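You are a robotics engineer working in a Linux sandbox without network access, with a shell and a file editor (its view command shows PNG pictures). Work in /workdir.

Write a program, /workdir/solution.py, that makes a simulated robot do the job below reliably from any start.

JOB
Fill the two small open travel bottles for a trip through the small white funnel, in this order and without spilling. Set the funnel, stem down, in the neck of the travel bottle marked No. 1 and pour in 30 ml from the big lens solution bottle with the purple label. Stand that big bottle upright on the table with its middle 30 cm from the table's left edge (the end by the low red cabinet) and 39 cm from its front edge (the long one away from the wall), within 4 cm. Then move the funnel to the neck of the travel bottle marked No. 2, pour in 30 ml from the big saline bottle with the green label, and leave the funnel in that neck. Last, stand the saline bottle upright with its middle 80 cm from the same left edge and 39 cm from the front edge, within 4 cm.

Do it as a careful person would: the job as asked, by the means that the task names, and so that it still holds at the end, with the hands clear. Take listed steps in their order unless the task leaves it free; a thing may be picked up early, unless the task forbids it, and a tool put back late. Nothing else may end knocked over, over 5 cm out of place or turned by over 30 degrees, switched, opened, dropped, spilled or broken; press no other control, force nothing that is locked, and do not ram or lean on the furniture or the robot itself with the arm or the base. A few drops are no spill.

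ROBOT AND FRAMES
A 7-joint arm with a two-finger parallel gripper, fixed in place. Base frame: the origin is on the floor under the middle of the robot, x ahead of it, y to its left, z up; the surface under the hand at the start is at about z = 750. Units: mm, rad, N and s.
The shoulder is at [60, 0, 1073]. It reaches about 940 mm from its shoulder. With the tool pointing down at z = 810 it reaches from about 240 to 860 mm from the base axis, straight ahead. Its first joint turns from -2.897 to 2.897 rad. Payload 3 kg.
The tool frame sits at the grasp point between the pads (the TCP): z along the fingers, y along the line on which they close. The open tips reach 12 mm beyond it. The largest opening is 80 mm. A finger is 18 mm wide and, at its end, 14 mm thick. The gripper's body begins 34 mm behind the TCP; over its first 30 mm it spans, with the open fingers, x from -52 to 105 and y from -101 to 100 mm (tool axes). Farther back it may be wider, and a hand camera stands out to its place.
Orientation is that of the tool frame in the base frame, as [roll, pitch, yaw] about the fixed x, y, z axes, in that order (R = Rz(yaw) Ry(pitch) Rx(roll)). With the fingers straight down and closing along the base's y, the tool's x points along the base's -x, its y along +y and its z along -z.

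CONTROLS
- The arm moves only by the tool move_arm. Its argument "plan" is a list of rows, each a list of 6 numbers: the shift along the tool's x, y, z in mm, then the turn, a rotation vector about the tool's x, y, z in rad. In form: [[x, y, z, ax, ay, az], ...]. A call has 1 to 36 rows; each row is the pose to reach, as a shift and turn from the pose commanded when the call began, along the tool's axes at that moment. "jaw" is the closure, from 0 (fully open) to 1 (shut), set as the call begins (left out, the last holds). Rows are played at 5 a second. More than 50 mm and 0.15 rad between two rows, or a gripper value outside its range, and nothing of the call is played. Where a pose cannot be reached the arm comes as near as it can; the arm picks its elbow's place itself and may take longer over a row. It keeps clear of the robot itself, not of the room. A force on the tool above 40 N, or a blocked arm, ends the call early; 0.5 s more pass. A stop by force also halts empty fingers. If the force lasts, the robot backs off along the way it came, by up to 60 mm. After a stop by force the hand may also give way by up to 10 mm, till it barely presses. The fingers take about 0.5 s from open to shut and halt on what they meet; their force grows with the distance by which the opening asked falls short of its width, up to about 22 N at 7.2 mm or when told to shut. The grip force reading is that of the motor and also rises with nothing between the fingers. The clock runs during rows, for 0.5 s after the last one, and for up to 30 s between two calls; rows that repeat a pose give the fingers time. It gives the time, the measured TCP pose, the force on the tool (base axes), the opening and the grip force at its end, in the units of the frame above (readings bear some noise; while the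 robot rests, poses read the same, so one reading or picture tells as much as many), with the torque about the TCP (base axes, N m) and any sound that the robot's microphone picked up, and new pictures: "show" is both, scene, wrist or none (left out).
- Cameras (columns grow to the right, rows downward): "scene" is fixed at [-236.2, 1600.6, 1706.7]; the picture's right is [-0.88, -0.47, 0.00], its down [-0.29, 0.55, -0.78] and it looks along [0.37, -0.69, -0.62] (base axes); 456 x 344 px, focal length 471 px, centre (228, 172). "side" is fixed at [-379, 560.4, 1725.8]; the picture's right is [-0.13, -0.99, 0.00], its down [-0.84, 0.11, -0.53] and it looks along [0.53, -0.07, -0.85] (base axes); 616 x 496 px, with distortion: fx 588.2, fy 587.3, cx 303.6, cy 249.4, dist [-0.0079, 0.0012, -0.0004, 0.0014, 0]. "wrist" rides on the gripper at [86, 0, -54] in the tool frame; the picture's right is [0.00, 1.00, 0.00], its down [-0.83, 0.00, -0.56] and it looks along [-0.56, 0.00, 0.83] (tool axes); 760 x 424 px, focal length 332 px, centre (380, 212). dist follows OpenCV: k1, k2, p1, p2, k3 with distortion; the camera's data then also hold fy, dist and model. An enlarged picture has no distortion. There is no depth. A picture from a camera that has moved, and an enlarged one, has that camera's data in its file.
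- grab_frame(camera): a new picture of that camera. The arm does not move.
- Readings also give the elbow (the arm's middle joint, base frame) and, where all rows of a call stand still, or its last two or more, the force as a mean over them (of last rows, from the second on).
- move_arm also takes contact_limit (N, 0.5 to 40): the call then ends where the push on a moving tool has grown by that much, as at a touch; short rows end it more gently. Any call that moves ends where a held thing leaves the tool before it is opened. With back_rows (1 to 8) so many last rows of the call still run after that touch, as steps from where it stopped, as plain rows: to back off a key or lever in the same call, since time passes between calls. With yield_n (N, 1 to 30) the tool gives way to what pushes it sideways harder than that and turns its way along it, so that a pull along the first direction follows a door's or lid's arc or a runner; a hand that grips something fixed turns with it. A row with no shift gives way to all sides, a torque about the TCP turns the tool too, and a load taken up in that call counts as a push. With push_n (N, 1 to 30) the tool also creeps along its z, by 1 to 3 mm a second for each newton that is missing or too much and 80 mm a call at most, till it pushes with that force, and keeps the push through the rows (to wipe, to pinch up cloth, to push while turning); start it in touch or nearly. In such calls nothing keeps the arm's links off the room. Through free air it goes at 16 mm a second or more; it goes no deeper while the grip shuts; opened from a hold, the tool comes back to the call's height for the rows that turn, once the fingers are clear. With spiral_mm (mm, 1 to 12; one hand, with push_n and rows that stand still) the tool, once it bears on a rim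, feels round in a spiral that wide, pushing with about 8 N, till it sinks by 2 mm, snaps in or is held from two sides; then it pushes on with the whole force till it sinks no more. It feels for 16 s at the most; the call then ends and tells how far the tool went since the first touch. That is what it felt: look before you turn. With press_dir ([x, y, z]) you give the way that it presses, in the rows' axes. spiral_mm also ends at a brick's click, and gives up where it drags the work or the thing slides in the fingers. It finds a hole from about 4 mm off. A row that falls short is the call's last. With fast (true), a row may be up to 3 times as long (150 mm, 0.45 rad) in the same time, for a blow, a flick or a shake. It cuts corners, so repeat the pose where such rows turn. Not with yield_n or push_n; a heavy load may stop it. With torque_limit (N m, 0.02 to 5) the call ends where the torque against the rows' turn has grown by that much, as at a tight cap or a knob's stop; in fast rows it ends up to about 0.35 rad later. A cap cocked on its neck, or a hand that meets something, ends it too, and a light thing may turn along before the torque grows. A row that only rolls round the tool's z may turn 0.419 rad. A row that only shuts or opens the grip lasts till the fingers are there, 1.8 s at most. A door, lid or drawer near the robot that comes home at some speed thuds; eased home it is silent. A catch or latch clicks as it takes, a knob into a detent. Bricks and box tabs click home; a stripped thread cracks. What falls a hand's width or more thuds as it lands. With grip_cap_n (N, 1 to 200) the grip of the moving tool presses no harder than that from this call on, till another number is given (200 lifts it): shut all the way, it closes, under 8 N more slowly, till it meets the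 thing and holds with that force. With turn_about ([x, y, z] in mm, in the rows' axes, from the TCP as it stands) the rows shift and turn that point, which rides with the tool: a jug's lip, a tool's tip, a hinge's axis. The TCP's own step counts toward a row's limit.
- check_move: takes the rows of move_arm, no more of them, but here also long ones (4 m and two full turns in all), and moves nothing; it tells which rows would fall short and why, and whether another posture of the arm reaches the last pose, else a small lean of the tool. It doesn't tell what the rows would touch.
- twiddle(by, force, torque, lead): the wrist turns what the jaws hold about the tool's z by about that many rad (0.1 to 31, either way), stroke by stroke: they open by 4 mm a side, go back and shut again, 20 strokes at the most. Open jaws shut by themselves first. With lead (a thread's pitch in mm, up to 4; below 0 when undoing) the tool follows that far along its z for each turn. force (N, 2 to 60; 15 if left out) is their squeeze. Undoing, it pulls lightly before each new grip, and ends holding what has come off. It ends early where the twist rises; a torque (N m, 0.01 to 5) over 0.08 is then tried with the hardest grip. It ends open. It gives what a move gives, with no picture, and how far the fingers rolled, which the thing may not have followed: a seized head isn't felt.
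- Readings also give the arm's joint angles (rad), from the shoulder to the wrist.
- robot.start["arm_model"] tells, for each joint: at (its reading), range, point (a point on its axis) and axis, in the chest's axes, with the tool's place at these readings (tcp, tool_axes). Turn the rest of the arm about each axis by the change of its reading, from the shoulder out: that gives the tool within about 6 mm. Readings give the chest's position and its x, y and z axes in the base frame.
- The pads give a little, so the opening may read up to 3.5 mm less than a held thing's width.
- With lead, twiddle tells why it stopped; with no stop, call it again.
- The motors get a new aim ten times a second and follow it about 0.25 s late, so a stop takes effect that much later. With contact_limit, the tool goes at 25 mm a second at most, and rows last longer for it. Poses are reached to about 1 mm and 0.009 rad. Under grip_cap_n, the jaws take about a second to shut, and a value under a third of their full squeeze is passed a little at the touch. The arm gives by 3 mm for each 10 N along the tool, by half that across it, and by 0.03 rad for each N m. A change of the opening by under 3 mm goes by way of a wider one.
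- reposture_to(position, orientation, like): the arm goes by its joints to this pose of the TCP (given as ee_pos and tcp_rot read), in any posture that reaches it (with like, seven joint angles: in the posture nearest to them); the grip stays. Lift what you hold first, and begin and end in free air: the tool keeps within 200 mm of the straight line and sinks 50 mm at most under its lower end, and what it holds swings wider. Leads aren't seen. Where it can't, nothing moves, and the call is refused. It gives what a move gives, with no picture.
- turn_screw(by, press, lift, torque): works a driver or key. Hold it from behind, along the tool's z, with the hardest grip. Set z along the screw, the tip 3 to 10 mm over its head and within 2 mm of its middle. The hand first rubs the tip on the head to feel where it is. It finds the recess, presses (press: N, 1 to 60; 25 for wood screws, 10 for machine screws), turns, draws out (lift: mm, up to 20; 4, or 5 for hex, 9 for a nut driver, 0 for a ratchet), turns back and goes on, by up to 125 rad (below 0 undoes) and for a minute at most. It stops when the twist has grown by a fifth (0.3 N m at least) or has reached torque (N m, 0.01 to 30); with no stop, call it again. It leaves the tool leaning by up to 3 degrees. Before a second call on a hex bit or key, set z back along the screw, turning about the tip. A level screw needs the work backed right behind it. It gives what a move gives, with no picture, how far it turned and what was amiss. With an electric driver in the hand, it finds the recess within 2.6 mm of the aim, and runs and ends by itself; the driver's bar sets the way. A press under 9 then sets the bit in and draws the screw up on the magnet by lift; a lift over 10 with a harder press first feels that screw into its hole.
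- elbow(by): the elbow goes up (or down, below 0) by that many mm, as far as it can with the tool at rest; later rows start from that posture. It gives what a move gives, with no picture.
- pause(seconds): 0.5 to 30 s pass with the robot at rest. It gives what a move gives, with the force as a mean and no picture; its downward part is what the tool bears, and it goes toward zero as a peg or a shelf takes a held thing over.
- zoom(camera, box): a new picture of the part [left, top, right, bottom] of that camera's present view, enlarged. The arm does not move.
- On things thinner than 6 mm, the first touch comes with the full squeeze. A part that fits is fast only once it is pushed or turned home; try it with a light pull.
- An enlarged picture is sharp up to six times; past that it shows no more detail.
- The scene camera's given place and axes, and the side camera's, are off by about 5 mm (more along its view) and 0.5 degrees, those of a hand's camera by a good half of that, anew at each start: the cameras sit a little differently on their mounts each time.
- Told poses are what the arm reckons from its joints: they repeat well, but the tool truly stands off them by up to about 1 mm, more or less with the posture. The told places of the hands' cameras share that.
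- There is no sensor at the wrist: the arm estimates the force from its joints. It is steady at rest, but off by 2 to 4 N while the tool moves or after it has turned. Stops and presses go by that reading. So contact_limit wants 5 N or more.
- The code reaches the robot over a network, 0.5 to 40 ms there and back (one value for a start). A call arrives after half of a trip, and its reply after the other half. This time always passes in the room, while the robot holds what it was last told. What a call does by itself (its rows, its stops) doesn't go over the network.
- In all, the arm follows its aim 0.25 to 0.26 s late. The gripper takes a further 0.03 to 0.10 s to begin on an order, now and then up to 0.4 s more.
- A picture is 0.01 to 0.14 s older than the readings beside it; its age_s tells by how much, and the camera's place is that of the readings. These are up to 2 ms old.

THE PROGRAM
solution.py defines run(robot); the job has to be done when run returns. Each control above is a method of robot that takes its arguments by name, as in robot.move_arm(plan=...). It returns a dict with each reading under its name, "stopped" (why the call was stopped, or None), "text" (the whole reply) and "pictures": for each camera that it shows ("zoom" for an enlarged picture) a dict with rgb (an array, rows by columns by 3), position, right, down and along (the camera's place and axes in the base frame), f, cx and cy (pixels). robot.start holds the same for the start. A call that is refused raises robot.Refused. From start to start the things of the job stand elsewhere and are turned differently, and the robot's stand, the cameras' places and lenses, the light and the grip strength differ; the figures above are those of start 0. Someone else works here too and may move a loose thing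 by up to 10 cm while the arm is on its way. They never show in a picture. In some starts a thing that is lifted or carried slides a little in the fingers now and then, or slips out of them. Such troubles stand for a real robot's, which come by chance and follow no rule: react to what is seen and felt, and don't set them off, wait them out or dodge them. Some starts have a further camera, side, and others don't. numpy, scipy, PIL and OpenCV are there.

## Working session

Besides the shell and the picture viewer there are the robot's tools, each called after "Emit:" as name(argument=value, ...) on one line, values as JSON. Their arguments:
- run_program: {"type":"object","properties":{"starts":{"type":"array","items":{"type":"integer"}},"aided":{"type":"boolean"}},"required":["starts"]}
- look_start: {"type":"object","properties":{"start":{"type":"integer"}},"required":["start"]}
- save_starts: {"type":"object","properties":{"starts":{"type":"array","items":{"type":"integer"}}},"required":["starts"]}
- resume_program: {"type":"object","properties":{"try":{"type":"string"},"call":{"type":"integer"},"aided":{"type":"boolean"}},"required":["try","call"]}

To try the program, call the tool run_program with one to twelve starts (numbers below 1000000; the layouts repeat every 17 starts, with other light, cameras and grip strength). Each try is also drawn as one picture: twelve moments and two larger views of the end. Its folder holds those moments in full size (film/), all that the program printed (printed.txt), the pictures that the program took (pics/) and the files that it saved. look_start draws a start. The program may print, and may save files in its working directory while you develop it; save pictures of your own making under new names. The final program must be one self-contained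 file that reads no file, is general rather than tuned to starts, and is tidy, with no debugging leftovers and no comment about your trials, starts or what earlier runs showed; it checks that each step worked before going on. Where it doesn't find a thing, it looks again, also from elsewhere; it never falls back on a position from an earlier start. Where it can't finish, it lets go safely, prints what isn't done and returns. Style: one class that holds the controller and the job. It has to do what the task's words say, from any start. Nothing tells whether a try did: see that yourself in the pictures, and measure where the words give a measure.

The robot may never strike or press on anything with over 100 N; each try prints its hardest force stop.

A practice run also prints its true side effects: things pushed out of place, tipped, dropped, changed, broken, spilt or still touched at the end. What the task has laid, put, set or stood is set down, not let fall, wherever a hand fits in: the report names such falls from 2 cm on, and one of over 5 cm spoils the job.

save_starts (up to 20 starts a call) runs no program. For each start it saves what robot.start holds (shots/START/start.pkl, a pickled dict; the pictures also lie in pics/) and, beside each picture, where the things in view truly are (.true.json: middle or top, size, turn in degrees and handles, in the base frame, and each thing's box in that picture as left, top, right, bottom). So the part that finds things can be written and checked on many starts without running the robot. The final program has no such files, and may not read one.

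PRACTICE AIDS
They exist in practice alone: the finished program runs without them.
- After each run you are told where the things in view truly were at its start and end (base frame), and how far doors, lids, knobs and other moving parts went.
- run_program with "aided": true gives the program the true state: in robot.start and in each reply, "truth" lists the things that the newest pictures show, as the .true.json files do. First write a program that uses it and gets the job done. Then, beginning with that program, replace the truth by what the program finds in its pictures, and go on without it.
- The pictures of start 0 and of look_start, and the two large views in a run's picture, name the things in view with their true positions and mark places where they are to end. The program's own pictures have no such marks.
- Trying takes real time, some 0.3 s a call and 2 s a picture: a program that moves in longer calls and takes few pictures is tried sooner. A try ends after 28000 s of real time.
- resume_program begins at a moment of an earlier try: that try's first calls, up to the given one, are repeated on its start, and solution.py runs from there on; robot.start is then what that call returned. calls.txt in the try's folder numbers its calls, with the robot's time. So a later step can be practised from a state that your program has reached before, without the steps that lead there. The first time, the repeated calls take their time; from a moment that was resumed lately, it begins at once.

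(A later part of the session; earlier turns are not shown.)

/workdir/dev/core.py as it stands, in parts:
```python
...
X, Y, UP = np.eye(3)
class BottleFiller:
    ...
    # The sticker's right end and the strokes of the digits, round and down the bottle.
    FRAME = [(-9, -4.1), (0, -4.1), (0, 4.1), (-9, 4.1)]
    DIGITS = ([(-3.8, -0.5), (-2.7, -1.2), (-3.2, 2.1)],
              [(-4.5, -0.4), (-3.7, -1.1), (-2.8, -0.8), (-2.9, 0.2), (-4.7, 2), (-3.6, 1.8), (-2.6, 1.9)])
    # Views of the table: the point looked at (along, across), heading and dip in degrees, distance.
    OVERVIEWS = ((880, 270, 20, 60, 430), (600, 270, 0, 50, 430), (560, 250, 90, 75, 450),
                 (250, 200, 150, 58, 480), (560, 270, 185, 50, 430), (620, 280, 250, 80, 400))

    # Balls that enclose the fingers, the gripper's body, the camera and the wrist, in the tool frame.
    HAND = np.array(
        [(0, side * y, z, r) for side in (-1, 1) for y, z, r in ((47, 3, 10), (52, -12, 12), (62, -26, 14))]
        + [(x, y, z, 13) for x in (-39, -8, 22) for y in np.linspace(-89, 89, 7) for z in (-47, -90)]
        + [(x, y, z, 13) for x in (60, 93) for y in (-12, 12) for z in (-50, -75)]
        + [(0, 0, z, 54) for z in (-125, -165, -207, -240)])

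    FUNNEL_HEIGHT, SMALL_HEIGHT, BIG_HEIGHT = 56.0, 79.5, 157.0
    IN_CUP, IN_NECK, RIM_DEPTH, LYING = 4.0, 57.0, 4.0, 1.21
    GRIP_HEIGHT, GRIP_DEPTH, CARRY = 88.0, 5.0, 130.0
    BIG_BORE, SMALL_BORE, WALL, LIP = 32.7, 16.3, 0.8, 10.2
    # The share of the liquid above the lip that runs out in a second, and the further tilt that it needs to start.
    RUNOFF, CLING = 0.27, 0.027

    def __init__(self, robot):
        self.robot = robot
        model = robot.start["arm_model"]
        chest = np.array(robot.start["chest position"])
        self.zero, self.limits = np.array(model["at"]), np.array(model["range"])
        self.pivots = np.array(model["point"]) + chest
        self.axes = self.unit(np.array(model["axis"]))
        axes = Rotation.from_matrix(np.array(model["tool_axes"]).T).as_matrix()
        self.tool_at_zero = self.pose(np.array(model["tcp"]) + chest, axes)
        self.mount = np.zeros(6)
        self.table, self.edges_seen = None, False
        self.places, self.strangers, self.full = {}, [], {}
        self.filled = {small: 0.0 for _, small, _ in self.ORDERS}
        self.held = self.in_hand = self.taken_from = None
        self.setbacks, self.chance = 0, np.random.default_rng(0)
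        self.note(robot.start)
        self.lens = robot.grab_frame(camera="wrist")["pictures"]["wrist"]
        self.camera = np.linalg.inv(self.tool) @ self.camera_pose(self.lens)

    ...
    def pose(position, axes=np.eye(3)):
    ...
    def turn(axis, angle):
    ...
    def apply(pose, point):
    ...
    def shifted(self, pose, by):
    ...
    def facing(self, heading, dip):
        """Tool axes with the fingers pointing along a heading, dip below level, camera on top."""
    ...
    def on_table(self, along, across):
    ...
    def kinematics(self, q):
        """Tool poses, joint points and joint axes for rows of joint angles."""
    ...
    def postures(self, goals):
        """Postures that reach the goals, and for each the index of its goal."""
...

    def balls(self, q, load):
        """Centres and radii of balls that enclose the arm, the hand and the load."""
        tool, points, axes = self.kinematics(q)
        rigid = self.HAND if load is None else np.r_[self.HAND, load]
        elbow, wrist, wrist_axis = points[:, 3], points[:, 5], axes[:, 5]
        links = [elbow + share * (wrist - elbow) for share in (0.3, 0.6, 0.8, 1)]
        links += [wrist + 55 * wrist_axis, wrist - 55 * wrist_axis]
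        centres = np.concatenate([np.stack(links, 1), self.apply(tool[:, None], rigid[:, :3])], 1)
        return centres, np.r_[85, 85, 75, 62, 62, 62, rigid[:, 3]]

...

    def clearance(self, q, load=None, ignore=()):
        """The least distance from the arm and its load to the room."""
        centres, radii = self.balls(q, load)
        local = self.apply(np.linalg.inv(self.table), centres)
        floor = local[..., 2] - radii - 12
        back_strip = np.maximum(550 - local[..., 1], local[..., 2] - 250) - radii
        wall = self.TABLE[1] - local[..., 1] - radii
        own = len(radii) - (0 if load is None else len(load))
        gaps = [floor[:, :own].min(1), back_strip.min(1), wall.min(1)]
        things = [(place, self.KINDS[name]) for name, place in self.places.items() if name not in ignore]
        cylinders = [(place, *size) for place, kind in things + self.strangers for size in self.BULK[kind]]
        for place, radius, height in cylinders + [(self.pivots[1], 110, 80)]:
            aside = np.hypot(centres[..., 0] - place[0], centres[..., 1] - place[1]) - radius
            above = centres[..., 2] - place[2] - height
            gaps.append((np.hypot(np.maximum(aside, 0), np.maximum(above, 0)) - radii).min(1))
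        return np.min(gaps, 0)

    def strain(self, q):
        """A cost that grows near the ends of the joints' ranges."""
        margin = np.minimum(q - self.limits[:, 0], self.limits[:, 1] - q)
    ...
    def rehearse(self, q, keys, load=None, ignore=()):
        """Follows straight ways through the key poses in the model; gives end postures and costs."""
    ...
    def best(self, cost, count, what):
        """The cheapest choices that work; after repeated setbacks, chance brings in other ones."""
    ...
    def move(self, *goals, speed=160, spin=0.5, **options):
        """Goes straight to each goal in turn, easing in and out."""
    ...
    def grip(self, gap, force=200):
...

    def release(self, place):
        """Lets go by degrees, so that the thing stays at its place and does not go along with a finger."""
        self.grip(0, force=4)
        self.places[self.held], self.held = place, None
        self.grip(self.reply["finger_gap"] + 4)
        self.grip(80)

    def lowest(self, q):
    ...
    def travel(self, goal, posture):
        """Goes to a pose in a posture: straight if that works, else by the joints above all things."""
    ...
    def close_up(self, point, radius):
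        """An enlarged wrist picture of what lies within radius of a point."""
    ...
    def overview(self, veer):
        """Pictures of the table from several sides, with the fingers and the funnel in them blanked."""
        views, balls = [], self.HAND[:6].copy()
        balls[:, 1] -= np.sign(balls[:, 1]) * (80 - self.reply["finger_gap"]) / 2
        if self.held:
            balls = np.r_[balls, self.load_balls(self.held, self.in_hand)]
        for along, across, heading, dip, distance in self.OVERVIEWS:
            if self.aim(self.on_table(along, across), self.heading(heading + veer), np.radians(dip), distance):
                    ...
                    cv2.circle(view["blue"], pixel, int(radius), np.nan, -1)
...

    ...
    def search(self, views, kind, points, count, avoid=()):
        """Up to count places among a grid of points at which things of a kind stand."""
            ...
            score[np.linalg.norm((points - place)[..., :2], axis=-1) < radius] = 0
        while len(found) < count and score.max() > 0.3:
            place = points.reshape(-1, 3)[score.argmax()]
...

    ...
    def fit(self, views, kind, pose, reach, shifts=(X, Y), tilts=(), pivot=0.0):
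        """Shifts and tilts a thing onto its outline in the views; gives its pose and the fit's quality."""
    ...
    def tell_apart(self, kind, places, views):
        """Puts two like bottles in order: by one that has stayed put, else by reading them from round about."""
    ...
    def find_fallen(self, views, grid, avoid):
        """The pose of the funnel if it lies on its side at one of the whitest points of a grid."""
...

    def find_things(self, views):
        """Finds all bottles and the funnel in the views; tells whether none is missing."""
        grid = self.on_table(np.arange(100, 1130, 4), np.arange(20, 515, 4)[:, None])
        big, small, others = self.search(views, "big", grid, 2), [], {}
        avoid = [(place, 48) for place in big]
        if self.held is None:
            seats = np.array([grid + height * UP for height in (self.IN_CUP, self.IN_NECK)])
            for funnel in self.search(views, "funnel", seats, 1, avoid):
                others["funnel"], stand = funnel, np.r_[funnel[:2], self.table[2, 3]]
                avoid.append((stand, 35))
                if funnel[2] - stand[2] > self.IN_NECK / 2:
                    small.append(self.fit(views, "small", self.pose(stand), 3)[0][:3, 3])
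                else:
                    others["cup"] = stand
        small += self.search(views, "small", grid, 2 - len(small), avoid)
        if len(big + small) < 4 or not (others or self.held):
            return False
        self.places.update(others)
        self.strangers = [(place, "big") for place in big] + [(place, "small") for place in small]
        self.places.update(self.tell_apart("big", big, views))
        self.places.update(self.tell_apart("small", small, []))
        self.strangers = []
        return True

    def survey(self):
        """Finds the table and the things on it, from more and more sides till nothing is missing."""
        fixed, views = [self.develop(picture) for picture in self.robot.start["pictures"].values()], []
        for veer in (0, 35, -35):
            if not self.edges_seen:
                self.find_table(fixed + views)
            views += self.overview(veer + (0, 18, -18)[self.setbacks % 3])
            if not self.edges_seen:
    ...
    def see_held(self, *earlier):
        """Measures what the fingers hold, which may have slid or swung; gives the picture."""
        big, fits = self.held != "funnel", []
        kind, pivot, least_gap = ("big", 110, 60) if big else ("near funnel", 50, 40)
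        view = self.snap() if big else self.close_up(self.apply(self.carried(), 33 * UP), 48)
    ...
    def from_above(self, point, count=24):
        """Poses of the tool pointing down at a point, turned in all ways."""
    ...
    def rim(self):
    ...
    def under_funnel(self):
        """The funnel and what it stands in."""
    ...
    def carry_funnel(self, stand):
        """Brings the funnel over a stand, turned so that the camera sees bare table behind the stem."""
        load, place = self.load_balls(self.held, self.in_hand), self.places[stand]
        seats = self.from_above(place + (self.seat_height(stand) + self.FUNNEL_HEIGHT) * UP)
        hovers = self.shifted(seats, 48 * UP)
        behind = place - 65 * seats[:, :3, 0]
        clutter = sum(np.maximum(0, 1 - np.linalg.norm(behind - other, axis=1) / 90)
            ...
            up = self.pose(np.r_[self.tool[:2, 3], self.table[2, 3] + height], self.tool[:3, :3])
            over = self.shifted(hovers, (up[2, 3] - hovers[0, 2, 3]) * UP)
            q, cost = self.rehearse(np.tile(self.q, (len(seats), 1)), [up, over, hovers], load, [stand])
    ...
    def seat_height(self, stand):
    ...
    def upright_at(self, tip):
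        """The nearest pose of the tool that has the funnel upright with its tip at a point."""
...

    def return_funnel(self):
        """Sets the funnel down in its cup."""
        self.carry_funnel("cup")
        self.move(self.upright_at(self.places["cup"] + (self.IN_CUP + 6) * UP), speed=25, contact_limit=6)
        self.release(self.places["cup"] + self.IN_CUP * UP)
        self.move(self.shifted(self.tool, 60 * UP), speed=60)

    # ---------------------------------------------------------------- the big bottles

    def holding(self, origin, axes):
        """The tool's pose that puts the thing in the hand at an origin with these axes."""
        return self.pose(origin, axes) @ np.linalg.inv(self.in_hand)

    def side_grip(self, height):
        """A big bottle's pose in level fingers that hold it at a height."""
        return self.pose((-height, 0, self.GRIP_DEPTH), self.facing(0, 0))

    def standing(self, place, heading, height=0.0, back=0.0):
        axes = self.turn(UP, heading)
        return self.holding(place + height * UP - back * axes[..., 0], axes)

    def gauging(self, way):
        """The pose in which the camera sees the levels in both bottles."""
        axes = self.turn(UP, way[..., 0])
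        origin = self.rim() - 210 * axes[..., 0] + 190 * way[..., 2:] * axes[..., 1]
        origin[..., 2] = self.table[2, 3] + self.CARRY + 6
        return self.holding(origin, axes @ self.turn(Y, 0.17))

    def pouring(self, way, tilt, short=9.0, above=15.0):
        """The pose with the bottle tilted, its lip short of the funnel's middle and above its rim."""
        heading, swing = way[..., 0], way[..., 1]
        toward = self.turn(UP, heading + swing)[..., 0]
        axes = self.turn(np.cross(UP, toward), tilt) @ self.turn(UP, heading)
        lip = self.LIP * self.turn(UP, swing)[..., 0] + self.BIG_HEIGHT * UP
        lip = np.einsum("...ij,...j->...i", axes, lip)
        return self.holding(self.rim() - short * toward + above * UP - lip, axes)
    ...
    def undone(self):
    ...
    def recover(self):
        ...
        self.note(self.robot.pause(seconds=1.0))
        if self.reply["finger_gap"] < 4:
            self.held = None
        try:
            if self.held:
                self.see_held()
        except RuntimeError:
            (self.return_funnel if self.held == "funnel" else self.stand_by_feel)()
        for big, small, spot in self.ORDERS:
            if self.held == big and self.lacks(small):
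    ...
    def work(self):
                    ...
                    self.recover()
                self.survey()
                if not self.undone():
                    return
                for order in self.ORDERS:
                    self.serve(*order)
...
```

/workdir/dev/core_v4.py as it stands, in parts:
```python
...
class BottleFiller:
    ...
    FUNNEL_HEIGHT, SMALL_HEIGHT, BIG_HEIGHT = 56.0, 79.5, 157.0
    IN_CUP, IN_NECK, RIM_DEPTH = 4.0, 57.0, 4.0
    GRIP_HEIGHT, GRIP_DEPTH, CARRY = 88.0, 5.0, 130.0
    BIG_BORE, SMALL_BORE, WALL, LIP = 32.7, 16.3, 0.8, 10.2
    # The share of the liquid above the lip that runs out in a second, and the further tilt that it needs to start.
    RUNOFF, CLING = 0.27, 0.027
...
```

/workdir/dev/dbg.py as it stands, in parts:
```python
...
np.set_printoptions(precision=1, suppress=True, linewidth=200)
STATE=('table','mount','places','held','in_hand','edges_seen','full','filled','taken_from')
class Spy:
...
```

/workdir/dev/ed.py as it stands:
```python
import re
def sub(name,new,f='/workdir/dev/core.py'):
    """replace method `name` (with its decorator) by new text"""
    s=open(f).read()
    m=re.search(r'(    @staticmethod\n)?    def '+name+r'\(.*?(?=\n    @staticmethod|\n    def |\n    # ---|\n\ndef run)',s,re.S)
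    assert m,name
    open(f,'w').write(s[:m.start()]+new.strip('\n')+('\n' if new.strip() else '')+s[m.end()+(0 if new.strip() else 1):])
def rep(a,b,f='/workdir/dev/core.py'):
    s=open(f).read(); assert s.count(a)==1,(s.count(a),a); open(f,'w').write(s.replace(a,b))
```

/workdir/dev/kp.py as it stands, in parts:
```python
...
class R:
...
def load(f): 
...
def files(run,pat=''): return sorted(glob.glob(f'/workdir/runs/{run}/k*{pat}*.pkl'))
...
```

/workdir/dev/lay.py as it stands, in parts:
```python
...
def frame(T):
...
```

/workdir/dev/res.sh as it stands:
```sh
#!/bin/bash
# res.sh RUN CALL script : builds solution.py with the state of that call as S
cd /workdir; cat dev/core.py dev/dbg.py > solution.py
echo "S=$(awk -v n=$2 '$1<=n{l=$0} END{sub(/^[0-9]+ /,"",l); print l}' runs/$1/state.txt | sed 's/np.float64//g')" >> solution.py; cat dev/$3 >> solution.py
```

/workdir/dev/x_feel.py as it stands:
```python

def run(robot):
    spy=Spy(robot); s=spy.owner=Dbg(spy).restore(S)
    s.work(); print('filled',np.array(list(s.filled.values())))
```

```bash
cd /workdir; dev/py <<'E'
from ed import *
rep('''    IN_CUP, IN_NECK, RIM_DEPTH, LYING = 4.0, 57.0, 4.0, 1.21
''','''    IN_CUP, IN_NECK, RIM_DEPTH = 4.0, 57.0, 4.0
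    # The funnel's tilt when it lies on its side, and when it hangs from a pinch of its wall.
    LYING, PINCHED = 1.21, 0.49
''')
rep('''        self.held = self.in_hand = self.taken_from = None
''','''        self.held = self.in_hand = self.taken_from = self.fallen = None
        self.opening = 80
''')
rep('''    def balls(self, q, load):
        """Centres and radii of balls that enclose the arm, the hand and the load."""
        tool, points, axes = self.kinematics(q)
        rigid = self.HAND if load is None else np.r_[self.HAND, load]
''','''    def finger_balls(self, gap):
        return np.array([(0, side * (gap / 2 + y), z, r) for side in (-1, 1) for y, z, r in self.FINGER])

    def balls(self, q, load):
        """Centres and radii of balls that enclose the arm, the hand and the load."""
        tool, points, axes = self.kinematics(q)
        rigid = np.vstack([self.finger_balls(self.opening), self.HAND] + ([] if load is None else [load]))
''')
rep('''    # Balls that enclose the fingers, the gripper's body, the camera and the wrist, in the tool frame.
    HAND = np.array(
        [(0, side * y, z, r) for side in (-1, 1) for y, z, r in ((47, 3, 10), (52, -12, 12), (62, -26, 14))]
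        + [(x, y, z, 13) for x''','''    # Balls that enclose a finger, and the gripper's body, the camera and the wrist, in the tool frame.
    FINGER = ((7, 3, 10), (12, -12, 12), (22, -26, 14))
    HAND = np.array(
        [(x, y, z, 13) for x''')
rep('''        views, balls = [], self.HAND[:6].copy()
        balls[:, 1] -= np.sign(balls[:, 1]) * (80 - self.reply["finger_gap"]) / 2
''','''        views, balls = [], self.finger_balls(self.reply["finger_gap"])
''')
rep('''    def release(self, place):''','''    def spread(self, gap):
        """Opens the fingers for the next grasp; they go back to this gap when they let go."""
        self.opening = gap
        self.grip(gap)

    def release(self, place):''')
rep('''        self.grip(self.reply["finger_gap"] + 4)
        self.grip(80)''','''        self.grip(self.reply["finger_gap"] + 4)
        self.grip(self.opening)''')
rep('''        while len(found) < count and score.max() > 0.3:''','''        while len(found) < count and score.max() > (0.45 if kind == "funnel" else 0.3):''')
sub('find_things','''
    def find_things(self, views):
        """Finds all bottles and the funnel in the views; tells whether none is missing."""
        grid = self.on_table(np.arange(100, 1130, 4), np.arange(20, 515, 4)[:, None])
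        big, small, others = self.search(views, "big", grid, 2), [], {}
        avoid, self.fallen = [(place, 48) for place in big], None
        if self.held is None:
            seats = np.array([grid + height * UP for height in (self.IN_CUP, self.IN_NECK)])
            for funnel in self.search(views, "funnel", seats, 1, avoid):
                others["funnel"], stand = funnel, np.r_[funnel[:2], self.table[2, 3]]
                avoid.append((stand, 35))
                if funnel[2] - stand[2] > self.IN_NECK / 2:
                    small.append(self.fit(views, "small", self.pose(stand), 3)[0][:3, 3])
                else:
                    others["cup"] = stand
            if not others:
                self.places.pop("funnel", None)
                self.fallen = self.find_fallen(views, grid, avoid)
                if self.fallen is None:
                    return False
                avoid.append((self.apply(self.fallen, 42 * UP), 28))
        small += self.search(views, "small", grid, 2 - len(small), avoid)
        if len(big + small) < 4:
            return False
        self.places.update(others)
        self.strangers = [(place, "big") for place in big] + [(place, "small") for place in small]
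        self.places.update(self.tell_apart("big", big, views))
        self.places.update(self.tell_apart("small", small, []))
        self.strangers = []
        return True
''')
rep('''        kind, pivot, least_gap = ("big", 110, 60) if big else ("near funnel", 50, 40)''','''        kind, pivot, least_gap = ("big", 110, 60) if big else ("near funnel", 50, 40 if self.opening == 80 else 2)''')
rep('''        seats = self.from_above(place + (self.seat_height(stand) + self.FUNNEL_HEIGHT) * UP)
        hovers = self.shifted(seats, 48 * UP)
''','''        seat = place + (self.IN_CUP if stand == "cup" else self.IN_NECK) * UP
        seats = self.holding(seat, self.turn(UP, np.arange(24) * np.pi / 12))
        hovers = self.shifted(seats, 52 * UP)
''')
rep('''            over = self.shifted(hovers, (up[2, 3] - hovers[0, 2, 3]) * UP)''','''            over = self.shifted(hovers, (up[2, 3] - hovers[:, 2, 3:]) * UP)''')
sub('seat_height','')
sub('return_funnel','''
    def return_funnel(self):
        """Sets the funnel down in its cup."""
        self.carry_funnel("cup")
        self.move(self.upright_at(self.places["cup"] + (self.IN_CUP + 2) * UP), speed=25, contact_limit=6)
        self.release(self.places["cup"] + self.IN_CUP * UP)
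        self.move(self.tool @ self.pose(-60 * UP), speed=60)

    def rescue_funnel(self):
        """Pinches a fallen funnel's wall at the top, so that it swings stem down, and takes it to its cup."""
        wall = self.pose((-23, 0, 52))
        sides, leans, swings = np.array(list(product((-np.pi / 2, np.pi / 2), (0, -0.35, 0.35), (1, 0.65, 0.3)))).T
        axes = self.turn(Y, leans) @ self.turn(UP, sides) @ self.turn(Y, np.pi + self.PINCHED)
        grips = self.pose(4.5 * UP, axes) @ np.linalg.inv(wall)
        righted = self.pose(np.zeros(3), self.turn(Y, swings * (self.PINCHED - self.LYING)))
        pinches = wall @ righted @ np.linalg.inv(grips @ wall)
        hovers = self.shifted(self.fallen @ pinches, 60 * UP)
        self.spread(28)
        q, index = self.postures(hovers)
        _, cost = self.rehearse(q, [hovers[index], self.fallen @ pinches[index]])
        choice = self.best(cost + 0.1 * np.abs(q - self.q).sum(1), 1, "pick up the funnel")[0]
        self.travel(hovers[index[choice]], q[choice])
        view = self.close_up(self.apply(self.fallen, 35 * UP), 50)
        lying, quality = self.fit([view], "near funnel", self.fallen, 6, (X, Y), (UP,), 42)
        if quality < 0.5:
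            raise RuntimeError("the fallen funnel is not where it was")
        self.move(lying @ pinches[index[choice]], speed=40)
        self.grip(0, force=4)
        self.held, self.in_hand = "funnel", grips[index[choice]]
        self.move(self.shifted(self.tool, 50 * UP), speed=20)
        self.grip(0)
        self.see_held()
        self.return_funnel()
        self.spread(80)
''')
rep('''        if self.reply["finger_gap"] < 4:
            self.held = None
        try:
            if self.held:
                self.see_held()
        except RuntimeError:
            (self.return_funnel if self.held == "funnel" else self.stand_by_feel)()
''','''        if self.reply["finger_gap"] < 2:
            self.held = None
        try:
            if self.held:
                self.see_held()
        except RuntimeError:
            (self.return_funnel if self.held == "funnel" else self.stand_by_feel)()
        if self.held and self.opening < 80:
            self.return_funnel()
''')
rep('''        if self.held is None:
            self.grip(80)
        rise = self.BIG_HEIGHT + 40 - self.lowest(self.q[None])[0]
        if rise > 0:
            self.move(self.shifted(self.tool, rise * UP), speed=70)
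''','''        if self.held is None:
            self.grip(self.opening)
        rise = self.BIG_HEIGHT + 40 - self.lowest(self.q[None])[0]
        if rise > 0:
            self.move(self.shifted(self.tool, rise * UP), speed=70)
        if self.opening < 80:
            self.spread(80)
''')
rep('''                self.survey()
                if not self.undone():''','''                self.survey()
                if self.fallen is not None:
                    self.rescue_funnel()
                if not self.undone():''')
rep("'taken_from')","'taken_from','opening')",'/workdir/dev/dbg.py')
E
grep -n "from_above\|seat_height" dev/core.py; grep -n "^    def under_funnel" -A6 dev/core.py; grep -n -B3 -A3 "def see_mouth" dev/core.py
for s in 54 55 56; do echo == $s; grep -A8 SETBACK runs/025_start$s/log.txt | grep -v "^ *\^" | cut -c1-170 | grep -E "SETBACK|Error|line" | head -40; done
```

```text
801:    def from_above(self, point, count=24):
833:        grasps, stands = self.from_above(self.rim() - self.RIM_DEPTH * UP), self.under_funnel()
869:    def under_funnel(self):
870-        """The funnel and what it stands in."""
871-        funnel = self.places.get("funnel", np.inf)
872-        return [name for name, place in self.places.items() if np.linalg.norm((place - funnel)[:2]) < 15]
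873-
874-    def carry_funnel(self, stand):
875-        """Brings the funnel over a stand, turned so that the camera sees bare table behind the stem."""
891-        way = ways[self.best(np.array([way[0] for way in ways]), 1, "carry the funnel")[0]]
892-        self.move(*way[1:], speed=110)
893-
894:    def see_mouth(self, bottle):
895-        """Measures a travel bottle's mouth and the stem in the fingers, from over it and from both sides."""
896-        hover, mouths, stems = self.tool, [], []
897-        self.confirm(bottle, self.close_up(self.places[bottle] + 55 * UP, 55))
== 54
[22 39s] SETBACK Traceback (most recent call last):
  File "solution.py", line 1408, in take_funnel
  File "solution.py", line 809, in take_funnel
  File "solution.py", line 783, in see_funnel
    raise RuntimeError("the funnel is not where it should be")
[50 92s] SETBACK Traceback (most recent call last):
  File "solution.py", line 914, in put_funnel
  File "solution.py", line 867, in see_mouth
  File "solution.py", line 742, in confirm
    raise RuntimeError(f"the {name} is not where it was")
[55 102s] SETBACK Traceback (most recent call last):
  File "solution.py", line 1362, in reposture
  File "solution.py", line 317, in reposture
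[98 194s] SETBACK Traceback (most recent call last):
  File "solution.py", line 1260, in work
  File "solution.py", line 736, in survey
    raise RuntimeError("not all things were found standing on the table")
RuntimeError: not all things were found standing on the table
[117 239s] SETBACK Traceback (most recent call last):
  File "solution.py", line 1408, in take_funnel
  File "solution.py", line 809, in take_funnel
  File "solution.py", line 783, in see_funnel
    raise RuntimeError("the funnel is not where it should be")
[149 303s] SETBACK Traceback (most recent call last):
  File "solution.py", line 1408, in take_funnel
  File "solution.py", line 807, in take_funnel
  File "solution.py", line 303, in travel
    raise RuntimeError("there is no free way for the arm")
[193 400s] SETBACK Traceback (most recent call last):
  File "solution.py", line 1260, in work
  File "solution.py", line 736, in survey
    raise RuntimeError("not all things were found standing on the table")
RuntimeError: not all things were found standing on the table
[212 445s] SETBACK Traceback (most recent call last):
  File "solution.py", line 1408, in take_funnel
  File "solution.py", line 809, in take_funnel
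  File "solution.py", line 783, in see_funnel
    raise RuntimeError("the funnel is not where it should be")
[244 510s] SETBACK Traceback (most recent call last):
  File "solution.py", line 1408, in take_funnel
== 55
[20 40s] SETBACK Traceback (most recent call last):
  File "solution.py", line 1408, in take_funnel
  File "solution.py", line 809, in take_funnel
  File "solution.py", line 783, in see_funnel
    raise RuntimeError("the funnel is not where it should be")
[48 90s] SETBACK Traceback (most recent call last):
  File "solution.py", line 914, in put_funnel
  File "solution.py", line 867, in see_mouth
  File "solution.py", line 742, in confirm
    raise RuntimeError(f"the {name} is not where it was")
[98 172s] SETBACK Traceback (most recent call last):
  File "solution.py", line 1410, in take_bottle
  File "solution.py", line 1033, in take_bottle
  File "solution.py", line 742, in confirm
    raise RuntimeError(f"the {name} is not where it was")
[138 257s] SETBACK Traceback (most recent call last):
  File "solution.py", line 1413, in gauge
  File "solution.py", line 1129, in gauge
  File "solution.py", line 268, in move
    raise RuntimeError("the arm fell short of a pose")
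[234 453s] SETBACK Traceback (most recent call last):
  File "solution.py", line 1408, in take_funnel
  File "solution.py", line 809, in take_funnel
  File "solution.py", line 783, in see_funnel
    raise RuntimeError("the funnel is not where it should be")
[267 522s] SETBACK Traceback (most recent call last):
  File "solution.py", line 914, in put_funnel
  File "solution.py", line 867, in see_mouth
  File "solution.py", line 742, in confirm
    raise RuntimeError(f"the {name} is not where it was")
[313 589s] SETBACK Traceback (most recent call last):
  File "solution.py", line 1410, in take_bottle
  File "solution.py", line 1033, in take_bottle
  File "solution.py", line 742, in confirm
    raise RuntimeError(f"the {name} is not where it was")
== 56
[34 64s] SETBACK Traceback (most recent call last):
  File "solution.py", line 1408, in take_funnel
  File "solution.py", line 807, in take_funnel
  File "solution.py", line 303, in travel
    raise RuntimeError("there is no free way for the arm")
[64 118s] SETBACK Traceback (most recent call last):
  File "solution.py", line 914, in put_funnel
  File "solution.py", line 867, in see_mouth
  File "solution.py", line 742, in confirm
    raise RuntimeError(f"the {name} is not where it was")
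[69 125s] SETBACK Traceback (most recent call last):
  File "solution.py", line 1362, in reposture
  File "solution.py", line 317, in reposture
[111 214s] SETBACK Traceback (most recent call last):
  File "solution.py", line 1260, in work
  File "solution.py", line 736, in survey
    raise RuntimeError("not all things were found standing on the table")
RuntimeError: not all things were found standing on the table
[151 299s] SETBACK Traceback (most recent call last):
  File "solution.py", line 1260, in work
  File "solution.py", line 736, in survey
    raise RuntimeError("not all things were found standing on the table")
RuntimeError: not all things were found standing on the table
[194 393s] SETBACK Traceback (most recent call last):
  File "solution.py", line 1260, in work
  File "solution.py", line 736, in survey
    raise RuntimeError("not all things were found standing on the table")
RuntimeError: not all things were found standing on the table
[235 488s] SETBACK Traceback (most recent call last):
  File "solution.py", line 1260, in work
  File "solution.py", line 736, in survey
    raise RuntimeError("not all things were found standing on the table")
RuntimeError: not all things were found standing on the table
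[275 574s] SETBACK Traceback (most recent call last):
  File "solution.py", line 1260, in work
  File "solution.py", line 736, in survey
    raise RuntimeError("not all things were found standing on the table")
RuntimeError: not all things were found standing on the table
[318 667s] SETBACK Traceback (most recent call last):
  File "solution.py", line 1260, in work
```

```bash
cd /workdir; grep -n -B14 -m1 "SETBACK" runs/025_start56/log.txt | cut -c1-260; sed -n 30,36p runs/025_start56/calls.txt | cut -c1-200; echo; grep -n -B12 "138 257s\] SETBACK" runs/025_start55/log.txt | cut -c1-220; sed -n 135,141p runs/025_start55/calls.txt | cut -c1-200
```

```text
24-[25 51s] digit 0.00 [562.2  86.9 750.2]
25-[26 51s] fit small 1 q 0.58 moved [-0.   0.2  0. ] tilt 0.0 | err [0.1 0.  0.2] 0
26-[26 51s] digit 0.00 [570.1  11.8 750.2]
27-[30 60s] fit small 1 q 0.39 moved [-0.5 -0.3  0. ] tilt 0.0 | err [-0.3 -0.4  0.2] 0
28-[30 60s] digit 0.00 [562.2  86.9 750.2]
29-[31 60s] fit small 1 q 0.42 moved [0.4 0.4 0. ] tilt 0.0 | err [0.5 0.2 0.2] 0
30-[31 60s] digit 0.00 [570.1  11.8 750.2]
31-[33 64s] fit small 1 q 0.37 moved [-0.5  0.4  0. ] tilt 0.0 | err [-0.2  0.3  0.2] 0
32-[33 64s] digit 0.31 [562.2  86.9 750.2]
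33-[34 64s] fit small 1 q 0.61 moved [-0.6  0.3  0. ] tilt 0.0 | err [-0.5  0.2  0.2] 0
34-[34 64s] digit 0.00 [570.1  11.8 750.2]
35-[34 64s] FOUND True {'funnl': [551.0, 145.0, 4.0], 'cupp': [551.0, 145.0, 0.0], 'lense': [309.0, 299.0, 0.0], 'salie': [802.0, 277.0, 0.0], 'trav1': [565.0, 297.0, 0.0], 'trav2': [640.0, 305.0, 0.0]}
36-[34 64s] FAKE f0 ['funnel', 'cup'] [-35.7  25.7   0. ]
37-[34 64s] best take the funnel 195 feasible 26 min 2.61
38:[34 64s] SETBACK Traceback (most recent call last):
30 60.2 s zoom
31 60.3 s zoom
32 64.1 s move_arm
33 64.1 s zoom
34 64.2 s zoom
35 65.9 s pause
36 67.4 s move_arm

119-[128 224s] fit funnel 1 q 0.78 moved [0.3 2.6 0. ] tilt 0.0 | err [-0.3  2.9  1.2] 0
120-[128 224s] fit funnel 1 q 0.78 moved [0. 0. 0.] tilt 0.0 | err [-0.3  2.9  1.2] 0
121-[129 224s] fit small 1 q 0.47 moved [ 1.3 -0.2  0. ] tilt 0.0 | err [ 0.7  0.2 -0.8] 0
122-[129 224s] level 0.63 q 0.16 -> -0.3
123-[129 224s] FILL 0.0 given 0.0
124-[129 224s] pour [315. -60.] 1.0 vol 289.5 amount 16.3 offset 1.55
125-[132 235s] held big q 82 81 82 82 68 64 40 27 grip [-87.   -0.8   4.7] swing -0.1 d 0.1 tilt 71.1 | err [-0.   0.6  0.2] 71
126-[132 235s] fit funnel 1 q 0.86 moved [-0.  -2.8  0. ] tilt 0.0 | err [-0.6  0.6  1.2] 0
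127-[132 235s] fit funnel 1 q 0.87 moved [-0.   0.3  0. ] tilt 0.0 | err [-0.6  0.6  1.2] 0
128-[132 235s] fit funnel 1 q 0.86 moved [0. 0. 0.] tilt 0.0 | err [-0.6  0.6  1.2] 0
129-[137 253s]   rec 2.1:77.6 3.1:81.3 3.3:81.3 7.3:81.3 7.9:76.8 model 16.4
130-[137 253s] FAKE glens solution bottle ['travel bottle No. 1', 'funnel'] [35.  89.9  0. ]
131:[138 257s] SETBACK Traceback (most recent call last):
135 244.2 s move_arm
136 246.7 s move_arm
137 253.1 s move_arm
138 257.2 s move_arm
139 258.7 s pause
140 258.7 s grab_frame
141 261.2 s move_arm
```

```bash
cd /workdir; awk '$1==34' runs/025_start56/state.txt | tail -1 | cut -c1-900; ls shots | tr '\n' ' '; grep -h "best take the funnel" runs/024_*/log.txt runs/022_*/log.txt | cut -c1-100 | awk '{print $(NF-4), $(NF-2), $NF}' | tr '\n' ';'
```

```text
0 1 10 11 12 13 14 15 16 2 3 4 5 6 7 8 9 167 164 0.24;185 183 0.39;149 147 0.26;186 183 0.31;166 163 0.41;185 182 0.35;180 177 0.40;174 171 0.37;163 150 2.08;178 176 0.53;109 101 0.79;189 186 0.50;166 154 2.20;183 180 0.50;105 99 0.72;185 93 0.59;136 132 0.39;152 149 0.49;168 165 0.29;156 154 0.38;168 165 0.37;172 169 0.37;130 129 0.44;154 151 0.54;167 164 0.24;185 183 0.38;135 131 0.36;159 156 0.45;167 155 2.29;195 192 0.52;130 129 0.31;172 169 0.46;166 102 0.29;154 150 0.44;130 129 0.21;157 151 0.41;149 147 0.25;175 171 0.29;166 163 0.41;185 182 0.35;
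```

Emit:
save_starts(starts=[56])

```text
shots/56: start.pkl, pics/000_scene.true.json, pics/000_wrist.true.json, pics/000_side.true.json
```

```bash
cd /workdir; awk '$1<=35' runs/025_start56/state.txt | tail -2 | cut -c1-1000; dev/py <<'E'
from kp import *
import kp
r=kp.R(); r.start=pickle.load(open('/workdir/shots/56/start.pkl','rb')); B=BottleFiller(r)
d=pickle.load(open([f for f in files('025_start56','fit_small') if pickle.load(open(f,'rb'))['n']<=34][-1],'rb'))
B.table=d['table']; B.tool=d['tool']
B.places={k:B.apply(B.table,np.array(v)) for k,v in {'funnel': [551.0, 145.0, 4.0], 'cup': [551.0, 145.0, 0.0], 'lens solution bottle': [309.0, 299.0, 0.0], 'saline bottle': [802.0, 277.0, 0.0], 'travel bottle No. 1': [565.0, 297.0, 0.0], 'travel bottle No. 2': [640.0, 305.0, 0.0]}.items()}
for k in('funnel','cup'): B.places[k]=B.places[k]+(-35.7,25.7,0)
print(B.places,B.pivots[1],B.tool)
g=B.from_above(B.rim()-4*UP); h=B.shifted(g,50*UP); q,i=B.postures(h)
print(B.clearance(q).round()[:60])
q0,_=B.postures(B.tool[None]); print(q0,B.clearance(q0))
E
```

```text
32 {'mount': [-0.45608381446206514, -0.23503778091385516, -0.03708066863279171, -0.006219676105579947, 0.0009783561067158919, 0.0018523272579239532], 'table': [[0.0015407971289733123, 0.9999988129713994, 0.0, 263.9175299668864], [-0.9999988129713994, 0.0015407971289733123, 0.0, 651.0099702200686], [0.0, 0.0, 1.0000000000000002, 750.1616879922808], [0.0, 0.0, 0.0, 1.0]], 'edges_seen': True, 'places': {'funnel': [409.5928815861388, 100.34434966620086, 754.1616879922808], 'cup': [409.5928815861388, 100.34434966620086, 750.1616879922808], 'lens solution bottle': [563.352587193254, 342.16575355737154, 750.1616879922808], 'saline bottle': [542.0038101456864, -150.33175276066143, 750.1616879922808]}, 'full': {}, 'filled':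 {'travel bottle No. 1': 0.0, 'travel bottle No. 2': 0.0}, 'held': None, 'in_hand': None, 'taken_from': None}
35 {'mount': [-0.45608381446206514, -0.23503778091385516, -0.03708066863279171, -0.006219676105579947, 0.0009783561067158919, 0.0018523272579239532], 'table': [[0.0015407971289733123, 0.9999988129713994, 0.0, 263.9175299668864], [-0.9999988129713994, 0.0015407971289733123, 0.0, 651.0099702200686], [0.0, 0.0, 1.0000000000000002, 750.1616879922808], [0.0, 0.0, 0.0, 1.0]], 'edges_seen': True, 'places': {'funnel': [373.86182724172033, 126.05530512870723, 754.1616879922808], 'cup': [373.86182724172033, 126.05530512870723, 750.1616879922808], 'lens solution bottle': [563.352587193254, 342.16575355737154, 750.1616879922808], 'saline bottle': [542.0038101456864, -150.33175276066143, 750.1616879922808], 'travel bottle No. 1': [562.2468639830346, 86.92377595170565, 750.1616879922808], 'travel bottle No. 2': [570.1255400154934, 11.803876651116145, 750.1616879922808]}, 'full': {}, 'filled': {'travel bottle No. 1': 0.0, 'travel bottle No. 2': 0.0}, 'held': None, 'in_hand': None, 'taken_from': None}
{'funnel': array([374.07, 125.93, 754.16]), 'cup': array([374.07, 125.93, 750.16]), 'lens solution bottle': array([563.39, 342.47, 750.16]), 'saline bottle': array([ 542.15, -150.56,  750.16]), 'travel bottle No. 1': array([561.79,  86.47, 750.16]), 'travel bottle No. 2': array([569.9 ,  11.48, 750.16])} [  60.1    0.2 1073.1] [[  0.76   0.64  -0.07 640.05]
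 [  0.64  -0.76  -0.06 152.07]
 [ -0.1    0.    -1.   974.8 ]
 [  0.     0.     0.     1.  ]]
[-13. -13. -12. -12. -13.  38. -10. -13. -13. -13. -12. -12.  38.  -9.  38. -13. -13. -13. -12. -13.  38.  38.  -6. -11.  38. -13. -13. -10.  38.  -3.  -3. -12.  -9. -10.  -8. -10. -12.  -4. -11.
  38. -13. -13.  -5. -11.  38.  38. -13. -12.  38. -13. -13.  -8. -12.  38. -12.  38. -13. -13. -13. -13.]
[[-0.26  0.35  0.57  1.9  -0.27  1.04 -3.4 ]
 [-0.54  0.46  0.9   1.89 -0.45  1.09 -3.29]
 [-0.1   0.32  0.39  1.91 -0.19  1.03 -3.45]
 [ 0.58  0.31 -0.33  1.91  0.07  1.02 -3.63]
 [ 0.33  0.3  -0.07  1.91 -0.03  1.02 -3.56]] [77.76 77.76 77.76 77.76 77.76]
```

```bash
cd /workdir; dev/py <<'E'
from kp import *
import kp
r=kp.R(); r.start=pickle.load(open('/workdir/shots/56/start.pkl','rb')); B=BottleFiller(r)
d=pickle.load(open([f for f in files('025_start56','fit_small') if pickle.load(open(f,'rb'))['n']<=34][-1],'rb'))
B.table=d['table']; B.tool=d['tool']
for v0 in (145,110,75,45):
  B.places={k:B.apply(B.table,np.array(v)) for k,v in {'funnel': [551.0, v0, 4.0], 'cup': [551.0, v0, 0.0], 'lens solution bottle': [309.0, 299.0, 0.0], 'saline bottle': [802.0, 277.0, 0.0], 'travel bottle No. 1': [565.0, 297.0, 0.0], 'travel bottle No. 2': [640.0, 305.0, 0.0]}.items()}
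  g=B.from_above(B.rim()-4*UP); h=B.shifted(g,50*UP); q,i=B.postures(h)
  c,rad=B.balls(q,None); place=B.pivots[1]
  aside=np.hypot(c[...,0]-place[0],c[...,1]-place[1])-110; above=c[...,2]-place[2]-80
  gap=np.hypot(np.maximum(aside,0),np.maximum(above,0))-rad
  print(v0,B.rim(),len(q),gap.min(1).round()[:30],gap.argmin(1)[:30]); k=gap.min(1).argmin(); print(q[k],c[k,:6],B.kinematics(q[k:k+1])[1][0,3])
E
```

```text
145 [409.77 100.23 810.16] 166 [ 6.  6.  6.  6.  6.  6. 99.  7.  6.  6.  6.  6.  6. 99.  7.  6.  6.  7.  6. 99.  8.  6.  6.  6.  7.  6.  6. 10.  7.  6.] [1 1 1 1 1 1 0 1 1 1 1 1 1 0 1 1 1 1 1 0 1 1 1 1 1 1 1 1 1 1]
[ 0.3  -0.06 -0.02  2.84 -0.    0.36  0.54] [[ 182.3    34.76 1294.39]
 [ 243.54   52.37 1195.26]
 [ 284.36   64.1  1129.18]
 [ 325.18   75.84 1063.1 ]
 [ 309.9   128.68 1063.1 ]
 [ 340.46   23.01 1063.09]] [ 121.06   17.15 1393.51]
110 [374.77 100.18 810.16] 210 [-18. -18. -17. -17. -18.  85. -14. -18. -18. -18. -16. -18.  84.  86. -12. -19. -18. -18. -16. -18.  84.  85.  -9. -15.  83. -19. -18. -18. -14. -15.] [1 1 1 1 1 0 1 1 1 1 1 1 0 0 1 1 1 1 1 1 0 0 1 1 0 1 1 1 1 1]
[ 0.25 -0.14  0.06  2.95  0.03  0.34  0.03] [[ 152.79   32.43 1297.29]
 [ 211.77   50.7  1196.92]
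 [ 251.08   62.88 1130.01]
 [ 290.4    75.06 1063.1 ]
 [ 274.68  127.76 1063.1 ]
 [ 306.12   22.35 1063.09]] [  93.81   14.16 1397.65]
75 [339.77 100.13 810.16] 137 [-35. -36. -32. -34.  74. -30. -35. -36.  74. -28. -33.  74. -24. -27. -34. -36. -25. -32.  71. -34. -34. -29. -31. -35. -36. -30. -31. -33. -34. -33.] [1 1 1 1 0 1 1 1 0 1 1 0 1 1 1 1 1 1 0 1 1 1 1 1 1 1 1 1 1 1]
[ 0.72 -0.25 -0.5   3.04 -0.36  0.35 -0.21] [[ 135.06   -9.2  1296.97]
 [ 191.18   17.07 1196.74]
 [ 228.59   34.58 1129.92]
 [ 266.01   52.09 1063.1 ]
 [ 235.98   98.17 1063.1 ]
 [ 296.03    6.01 1063.09]] [  78.94  -35.46 1397.2 ]
45 [309.77 100.08 810.16] 6 [-40.  66.  66. -40.  49. -39.] [ 1  0  0  1 12  1]
[-0.51 -0.64  1.27  3.04  1.15  0.68  2.  ] [[  33.1   145.76 1257.22]
 [ 116.39  139.37 1174.11]
 [ 171.91  135.11 1118.7 ]
 [ 227.44  130.85 1063.29]
 [ 246.35  182.5  1063.34]
 [ 208.52   79.2  1063.24]] [ -50.18  152.15 1340.34]
```

```bash
cd /workdir; dev/py <<'E'
from ed import *
sub('clearance','''
    def clearance(self, q, load=None, ignore=()):
        """The least distance from the arm and its load to the room, and from the hand to the robot's column."""
        def from_cylinder(place, radius, height):
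            aside = np.hypot(centres[..., 0] - place[0], centres[..., 1] - place[1]) - radius
            above = centres[..., 2] - place[2] - height
            return np.hypot(np.maximum(aside, 0), np.maximum(above, 0)) - radii

        centres, radii = self.balls(q, load)
        local = self.apply(np.linalg.inv(self.table), centres)
        floor = local[..., 2] - radii - 12
        back_strip = np.maximum(550 - local[..., 1], local[..., 2] - 250) - radii
        wall = self.TABLE[1] - local[..., 1] - radii
        own = len(radii) - (0 if load is None else len(load))
        gaps = [floor[:, :own], back_strip, wall, from_cylinder(self.pivots[1], 110, 80)[:, 3:]]
        things = [(place, self.KINDS[name]) for name, place in self.places.items() if name not in ignore]
        gaps += [from_cylinder(place, *size) for place, kind in things + self.strangers for size in self.BULK[kind]]
        return np.hstack(gaps).min(1)
''')
sub('from_above','')
rep('''        grasps, stands = self.from_above(self.rim() - self.RIM_DEPTH * UP), self.under_funnel()
        hovers = self.shifted(grasps, 50 * UP)
''','''        grasps = self.pose(self.rim() - self.RIM_DEPTH * UP, self.facing(np.arange(24) * np.pi / 12, np.pi / 2))
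        hovers, stands = self.shifted(grasps, 50 * UP), self.under_funnel()
''')
E
grep -n -A4 "the funnel$" dev/core.py | head -12; dev/res.sh 025_start57 69 x_feel.py
```

```text
800:    # ---------------------------------------------------------------- the funnel
801-
802-    def rim(self):
803-        return self.places["funnel"] + self.FUNNEL_HEIGHT * UP
804-
```

Emit:
resume_program(try="025_start57", call=69, aided=true)

```text
start 57: the program ran to its end; ended at 730 s after 276 calls; force stops 0; side effects: none; picture: runs/030_start57/film.png
truly, at the start (base frame, mm): small funnel middle [219.0, 431.0, 782.0], turned -45.0 degrees; travel bottle middle [354.0, 480.0, 790.0], turned 123.0 degrees; lens solution bottle middle [177.0, 639.0, 828.0], turned -126.0 degrees; table top [378.0, 704.0, 750.0], turned -45.0 degrees; travel bottle middle [467.0, 363.0, 790.0], turned 30.0 degrees; saline bottle middle [588.0, 197.0, 828.0], turned 64.0 degrees
truly, at the end (base frame, mm): small funnel middle [235.0, 411.0, 765.0], turned -89.0 degrees; travel bottle middle [354.0, 480.0, 790.0], turned 123.0 degrees; lens solution bottle middle [177.0, 639.0, 828.0], turned -126.0 degrees; table top [378.0, 704.0, 750.0], turned -45.0 degrees; travel bottle middle [467.0, 363.0, 790.0], turned 30.0 degrees; saline bottle middle [588.0, 197.0, 828.0], turned 64.0 degrees; dosing cup middle [191.0, 471.0, 771.0], turned -52.0 degrees; travel bottle cap middle [578.0, 663.0, 761.0], turned -45.0 degrees; lens solution bottle flip lid middle [478.0, 762.0, 771.0], turned to -0.0 degrees (shut 0.0, open 150.0); travel bottle cap middle [634.0, 606.0, 761.0], turned -45.0 degrees; lens solution bottle cap middle [479.0, 762.0, 759.0],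 turned -45.0 degrees; saline bottle flip lid middle [422.0, 818.0, 771.0], turned to -0.0 degrees (shut 0.0, open 150.0); saline bottle cap middle [422.0, 818.0, 759.0], turned -45.0 degrees
truly, parts that move: lens solution bottle flip lid turns from 0 (shut) to 150 (open) degrees: -0 at the start, -0 to -0 on the way, -0 at the end; saline bottle flip lid turns from 0 (shut) to 150 (open) degrees: -0 at the start, -0 to -0 on the way, -0 at the end
Setback: the funnel is not seen in the fingers
Setback: there is no free way to pick up the funnel
Setback: there is no free way to pick up the funnel
Setback: there is no free way to pick up the funnel
Setback: there is no free way to pick up the funnel
Setback: there is no free way to pick up the funnel
Setback: there is no free way to pick up the funnel
Setback: there is no free way to pick up the funnel
Setback: there is no free way to pick up the funnel
Setback: there is no free way to pick up the funnel
Setback: there is no free way to pick up the funnel
Setback: there is no free way to pick up the funnel
Setback: there is no free way to pick up the funnel
Setback: there is no free way to pick up the funnel
Not done: travel bottle No. 1 has 0 of its 30 ml; the lens solution bottle is not at its place; travel bottle No. 2 has 0 of its 30 ml; the saline bottle is not at its place; the funnel is not in travel bottle No. 2
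filled [0. 0.]
```

```bash
cd /workdir; ls runs | tail -4; grep -v "fit funnel 6\|purple\|fit big\|fit small 6\|^  File\|^    " runs/030_start57/log.txt | head -50 | cut -c1-230; grep "best pick" runs/030_start57/log.txt | head -4
```

```text
027_start101
027_start102
028_start57
030_start57
[1 123s]   truth small funnel [404. 547. 765.] yaw -99.0 tilt 70
[1 123s]   truth travel bottle [354. 480. 790.] yaw 123.0 tilt 0
[1 123s]   truth lens solution bottle [177. 639. 828.] yaw -126.0 tilt 0
[1 123s]   truth travel bottle [467. 363. 790.] yaw 30.0 tilt 0
[1 123s]   truth saline bottle [588. 197. 828.] yaw 64.0 tilt 0
[1 123s]   truth dosing cup [219. 431. 771.] yaw -45.0 tilt 0
[3 127s] grip 80 80.0 0.0 at [391.3 570.1 999.3] [4.3, 3.7, 0.9]
[6 134s]   truth microfibre cloth [732. 248. 753.] yaw None tilt None
[17 153s] FOUND True {'cupp': [552.0, 145.0, 0.0], 'lense': [375.0, 262.0, 0.0], 'salie': [978.0, 240.0, 0.0], 'trav1': [613.0, 275.0, 0.0], 'trav2': [775.0, 272.0, 0.0]}
[18 160s] grip 28 28.3 0.1 at [ 369.8  485.4 1052.6] [4.4, 3.8, 1.4]
[18 160s] best pick up the funnel 144 feasible 67 min 0.73
[20 163s] fit near funnel 1 q 0.66 moved [ 0.7 -0.5  0. ] tilt 69.3 | err [-0.4 -0.6 -1.3] 70
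[22 169s] grip 0 13.3 2.8 at [411.7 535.5 798.6] [2.1, 3.4, 3.8]
[24 175s] grip 0 2.2 17.7 at [411.2 535.6 848.6] [3.5, 4.9, -0.5]
[25 175s] SETBACK Traceback (most recent call last):
RuntimeError: the funnel is not seen in the fingers

[27 177s] best carry the funnel 48 feasible 36 min 2.25
[32 191s] grip 0 2.6 5.0 at [201.6 449.3 811. ] [0.4, -0.9, 2.4]
[33 192s] grip 6.6 7.2 0.0 at [201.6 449.3 811. ] [0.5, -0.3, 0.5]
[34 194s] grip 28 27.8 0.0 at [201.5 449.6 812.1] [-1.3, -1.0, 5.9]
[36 198s] grip 28 28.2 0.1 at [197.2 482.4 860.5] [1.4, 1.1, 2.0]
[38 204s] grip 80 80.0 0.1 at [197.2 482.5 968. ] [-1.7, -1.3, 1.2]
[42 211s]   truth small funnel [235. 411. 765.] yaw -89.0 tilt 70
[42 211s]   truth dosing cup [191. 471. 771.] yaw -52.0 tilt 0
[52 230s] FOUND True {'cupp': [552.0, 145.0, 0.0], 'lense': [375.0, 262.0, 0.0], 'salie': [978.0, 240.0, 0.0], 'trav1': [613.0, 275.0, 0.0], 'trav2': [775.0, 272.0, 0.0]}
[53 238s] grip 28 28.0 0.0 at [ 366.9  488.2 1052.3] [1.0, -1.8, -0.3]
[53 238s] best pick up the funnel 126 feasible 0 min 104.20
[53 238s] SETBACK Traceback (most recent call last):
RuntimeError: there is no free way to pick up the funnel

[55 241s] grip 28 28.0 0.0 at [ 366.8  488.2 1052.3] [-0.1, -0.5, -0.1]
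[56 243s] grip 80 80.0 0.0 at [ 366.9  488.2 1052.3] [-0.4, -0.4, 0.5]
[72 278s] FOUND True {'cupp': [552.0, 145.0, 0.0], 'lense': [375.0, 262.0, 0.0], 'salie': [978.0, 241.0, 0.0], 'trav1': [613.0, 275.0, 0.0], 'trav2': [775.0, 272.0, 0.0]}
[73 286s] grip 28 27.5 0.1 at [ 371.4  483.2 1052.5] [0.4, -1.9, -0.9]
[73 286s] best pick up the funnel 128 feasible 0 min 104.31
[73 286s] SETBACK Traceback (most recent call last):
RuntimeError: there is no free way to pick up the funnel

[75 289s] grip 28 27.5 0.0 at [ 371.4  483.2 1052.5] [0.9, -2.2, -0.2]
[76 291s] grip 80 79.5 0.1 at [ 371.4  483.2 1052.5] [0.6, -2.3, 0.2]
[77 296s] reposture 3 dq 0.11 [ 0.7  0.   0.4  2.2 -0.5  0.7 -1.9] [ 0.7 -0.1  0.   2.2  0.1  1.   1.1] [ 0.6 -0.1  0.2  2.2  0.1  1.   1.1]
[90 316s] FOUND True {'cupp': [552.0, 145.0, 0.0], 'lense': [375.0, 262.0, 0.0], 'salie': [978.0, 240.0, 0.0], 'trav1': [613.0, 275.0, 0.0], 'trav2': [775.0, 272.0, 0.0]}
[91 323s] grip 28 27.5 0.0 at [ 370.2  485.7 1052.8] [-1.8, -4.2, -0.5]
[91 323s] best pick up the funnel 126 feasible 0 min 104.30
[91 323s] SETBACK Traceback (most recent call last):
RuntimeError: there is no free way to pick up the funnel

[93 327s] grip 28 27.5 0.1 at [ 370.2  485.7 1052.8] [-2.2, -4.2, -0.5]
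[94 328s] grip 80 80.0 0.1 at [ 370.2  485.7 1052.8] [-2.3, -3.4, -0.1]
[18 160s] best pick up the funnel 144 feasible 67 min 0.73
[53 238s] best pick up the funnel 126 feasible 0 min 104.20
[73 286s] best pick up the funnel 128 feasible 0 min 104.31
[91 323s] best pick up the funnel 126 feasible 0 min 104.30
```

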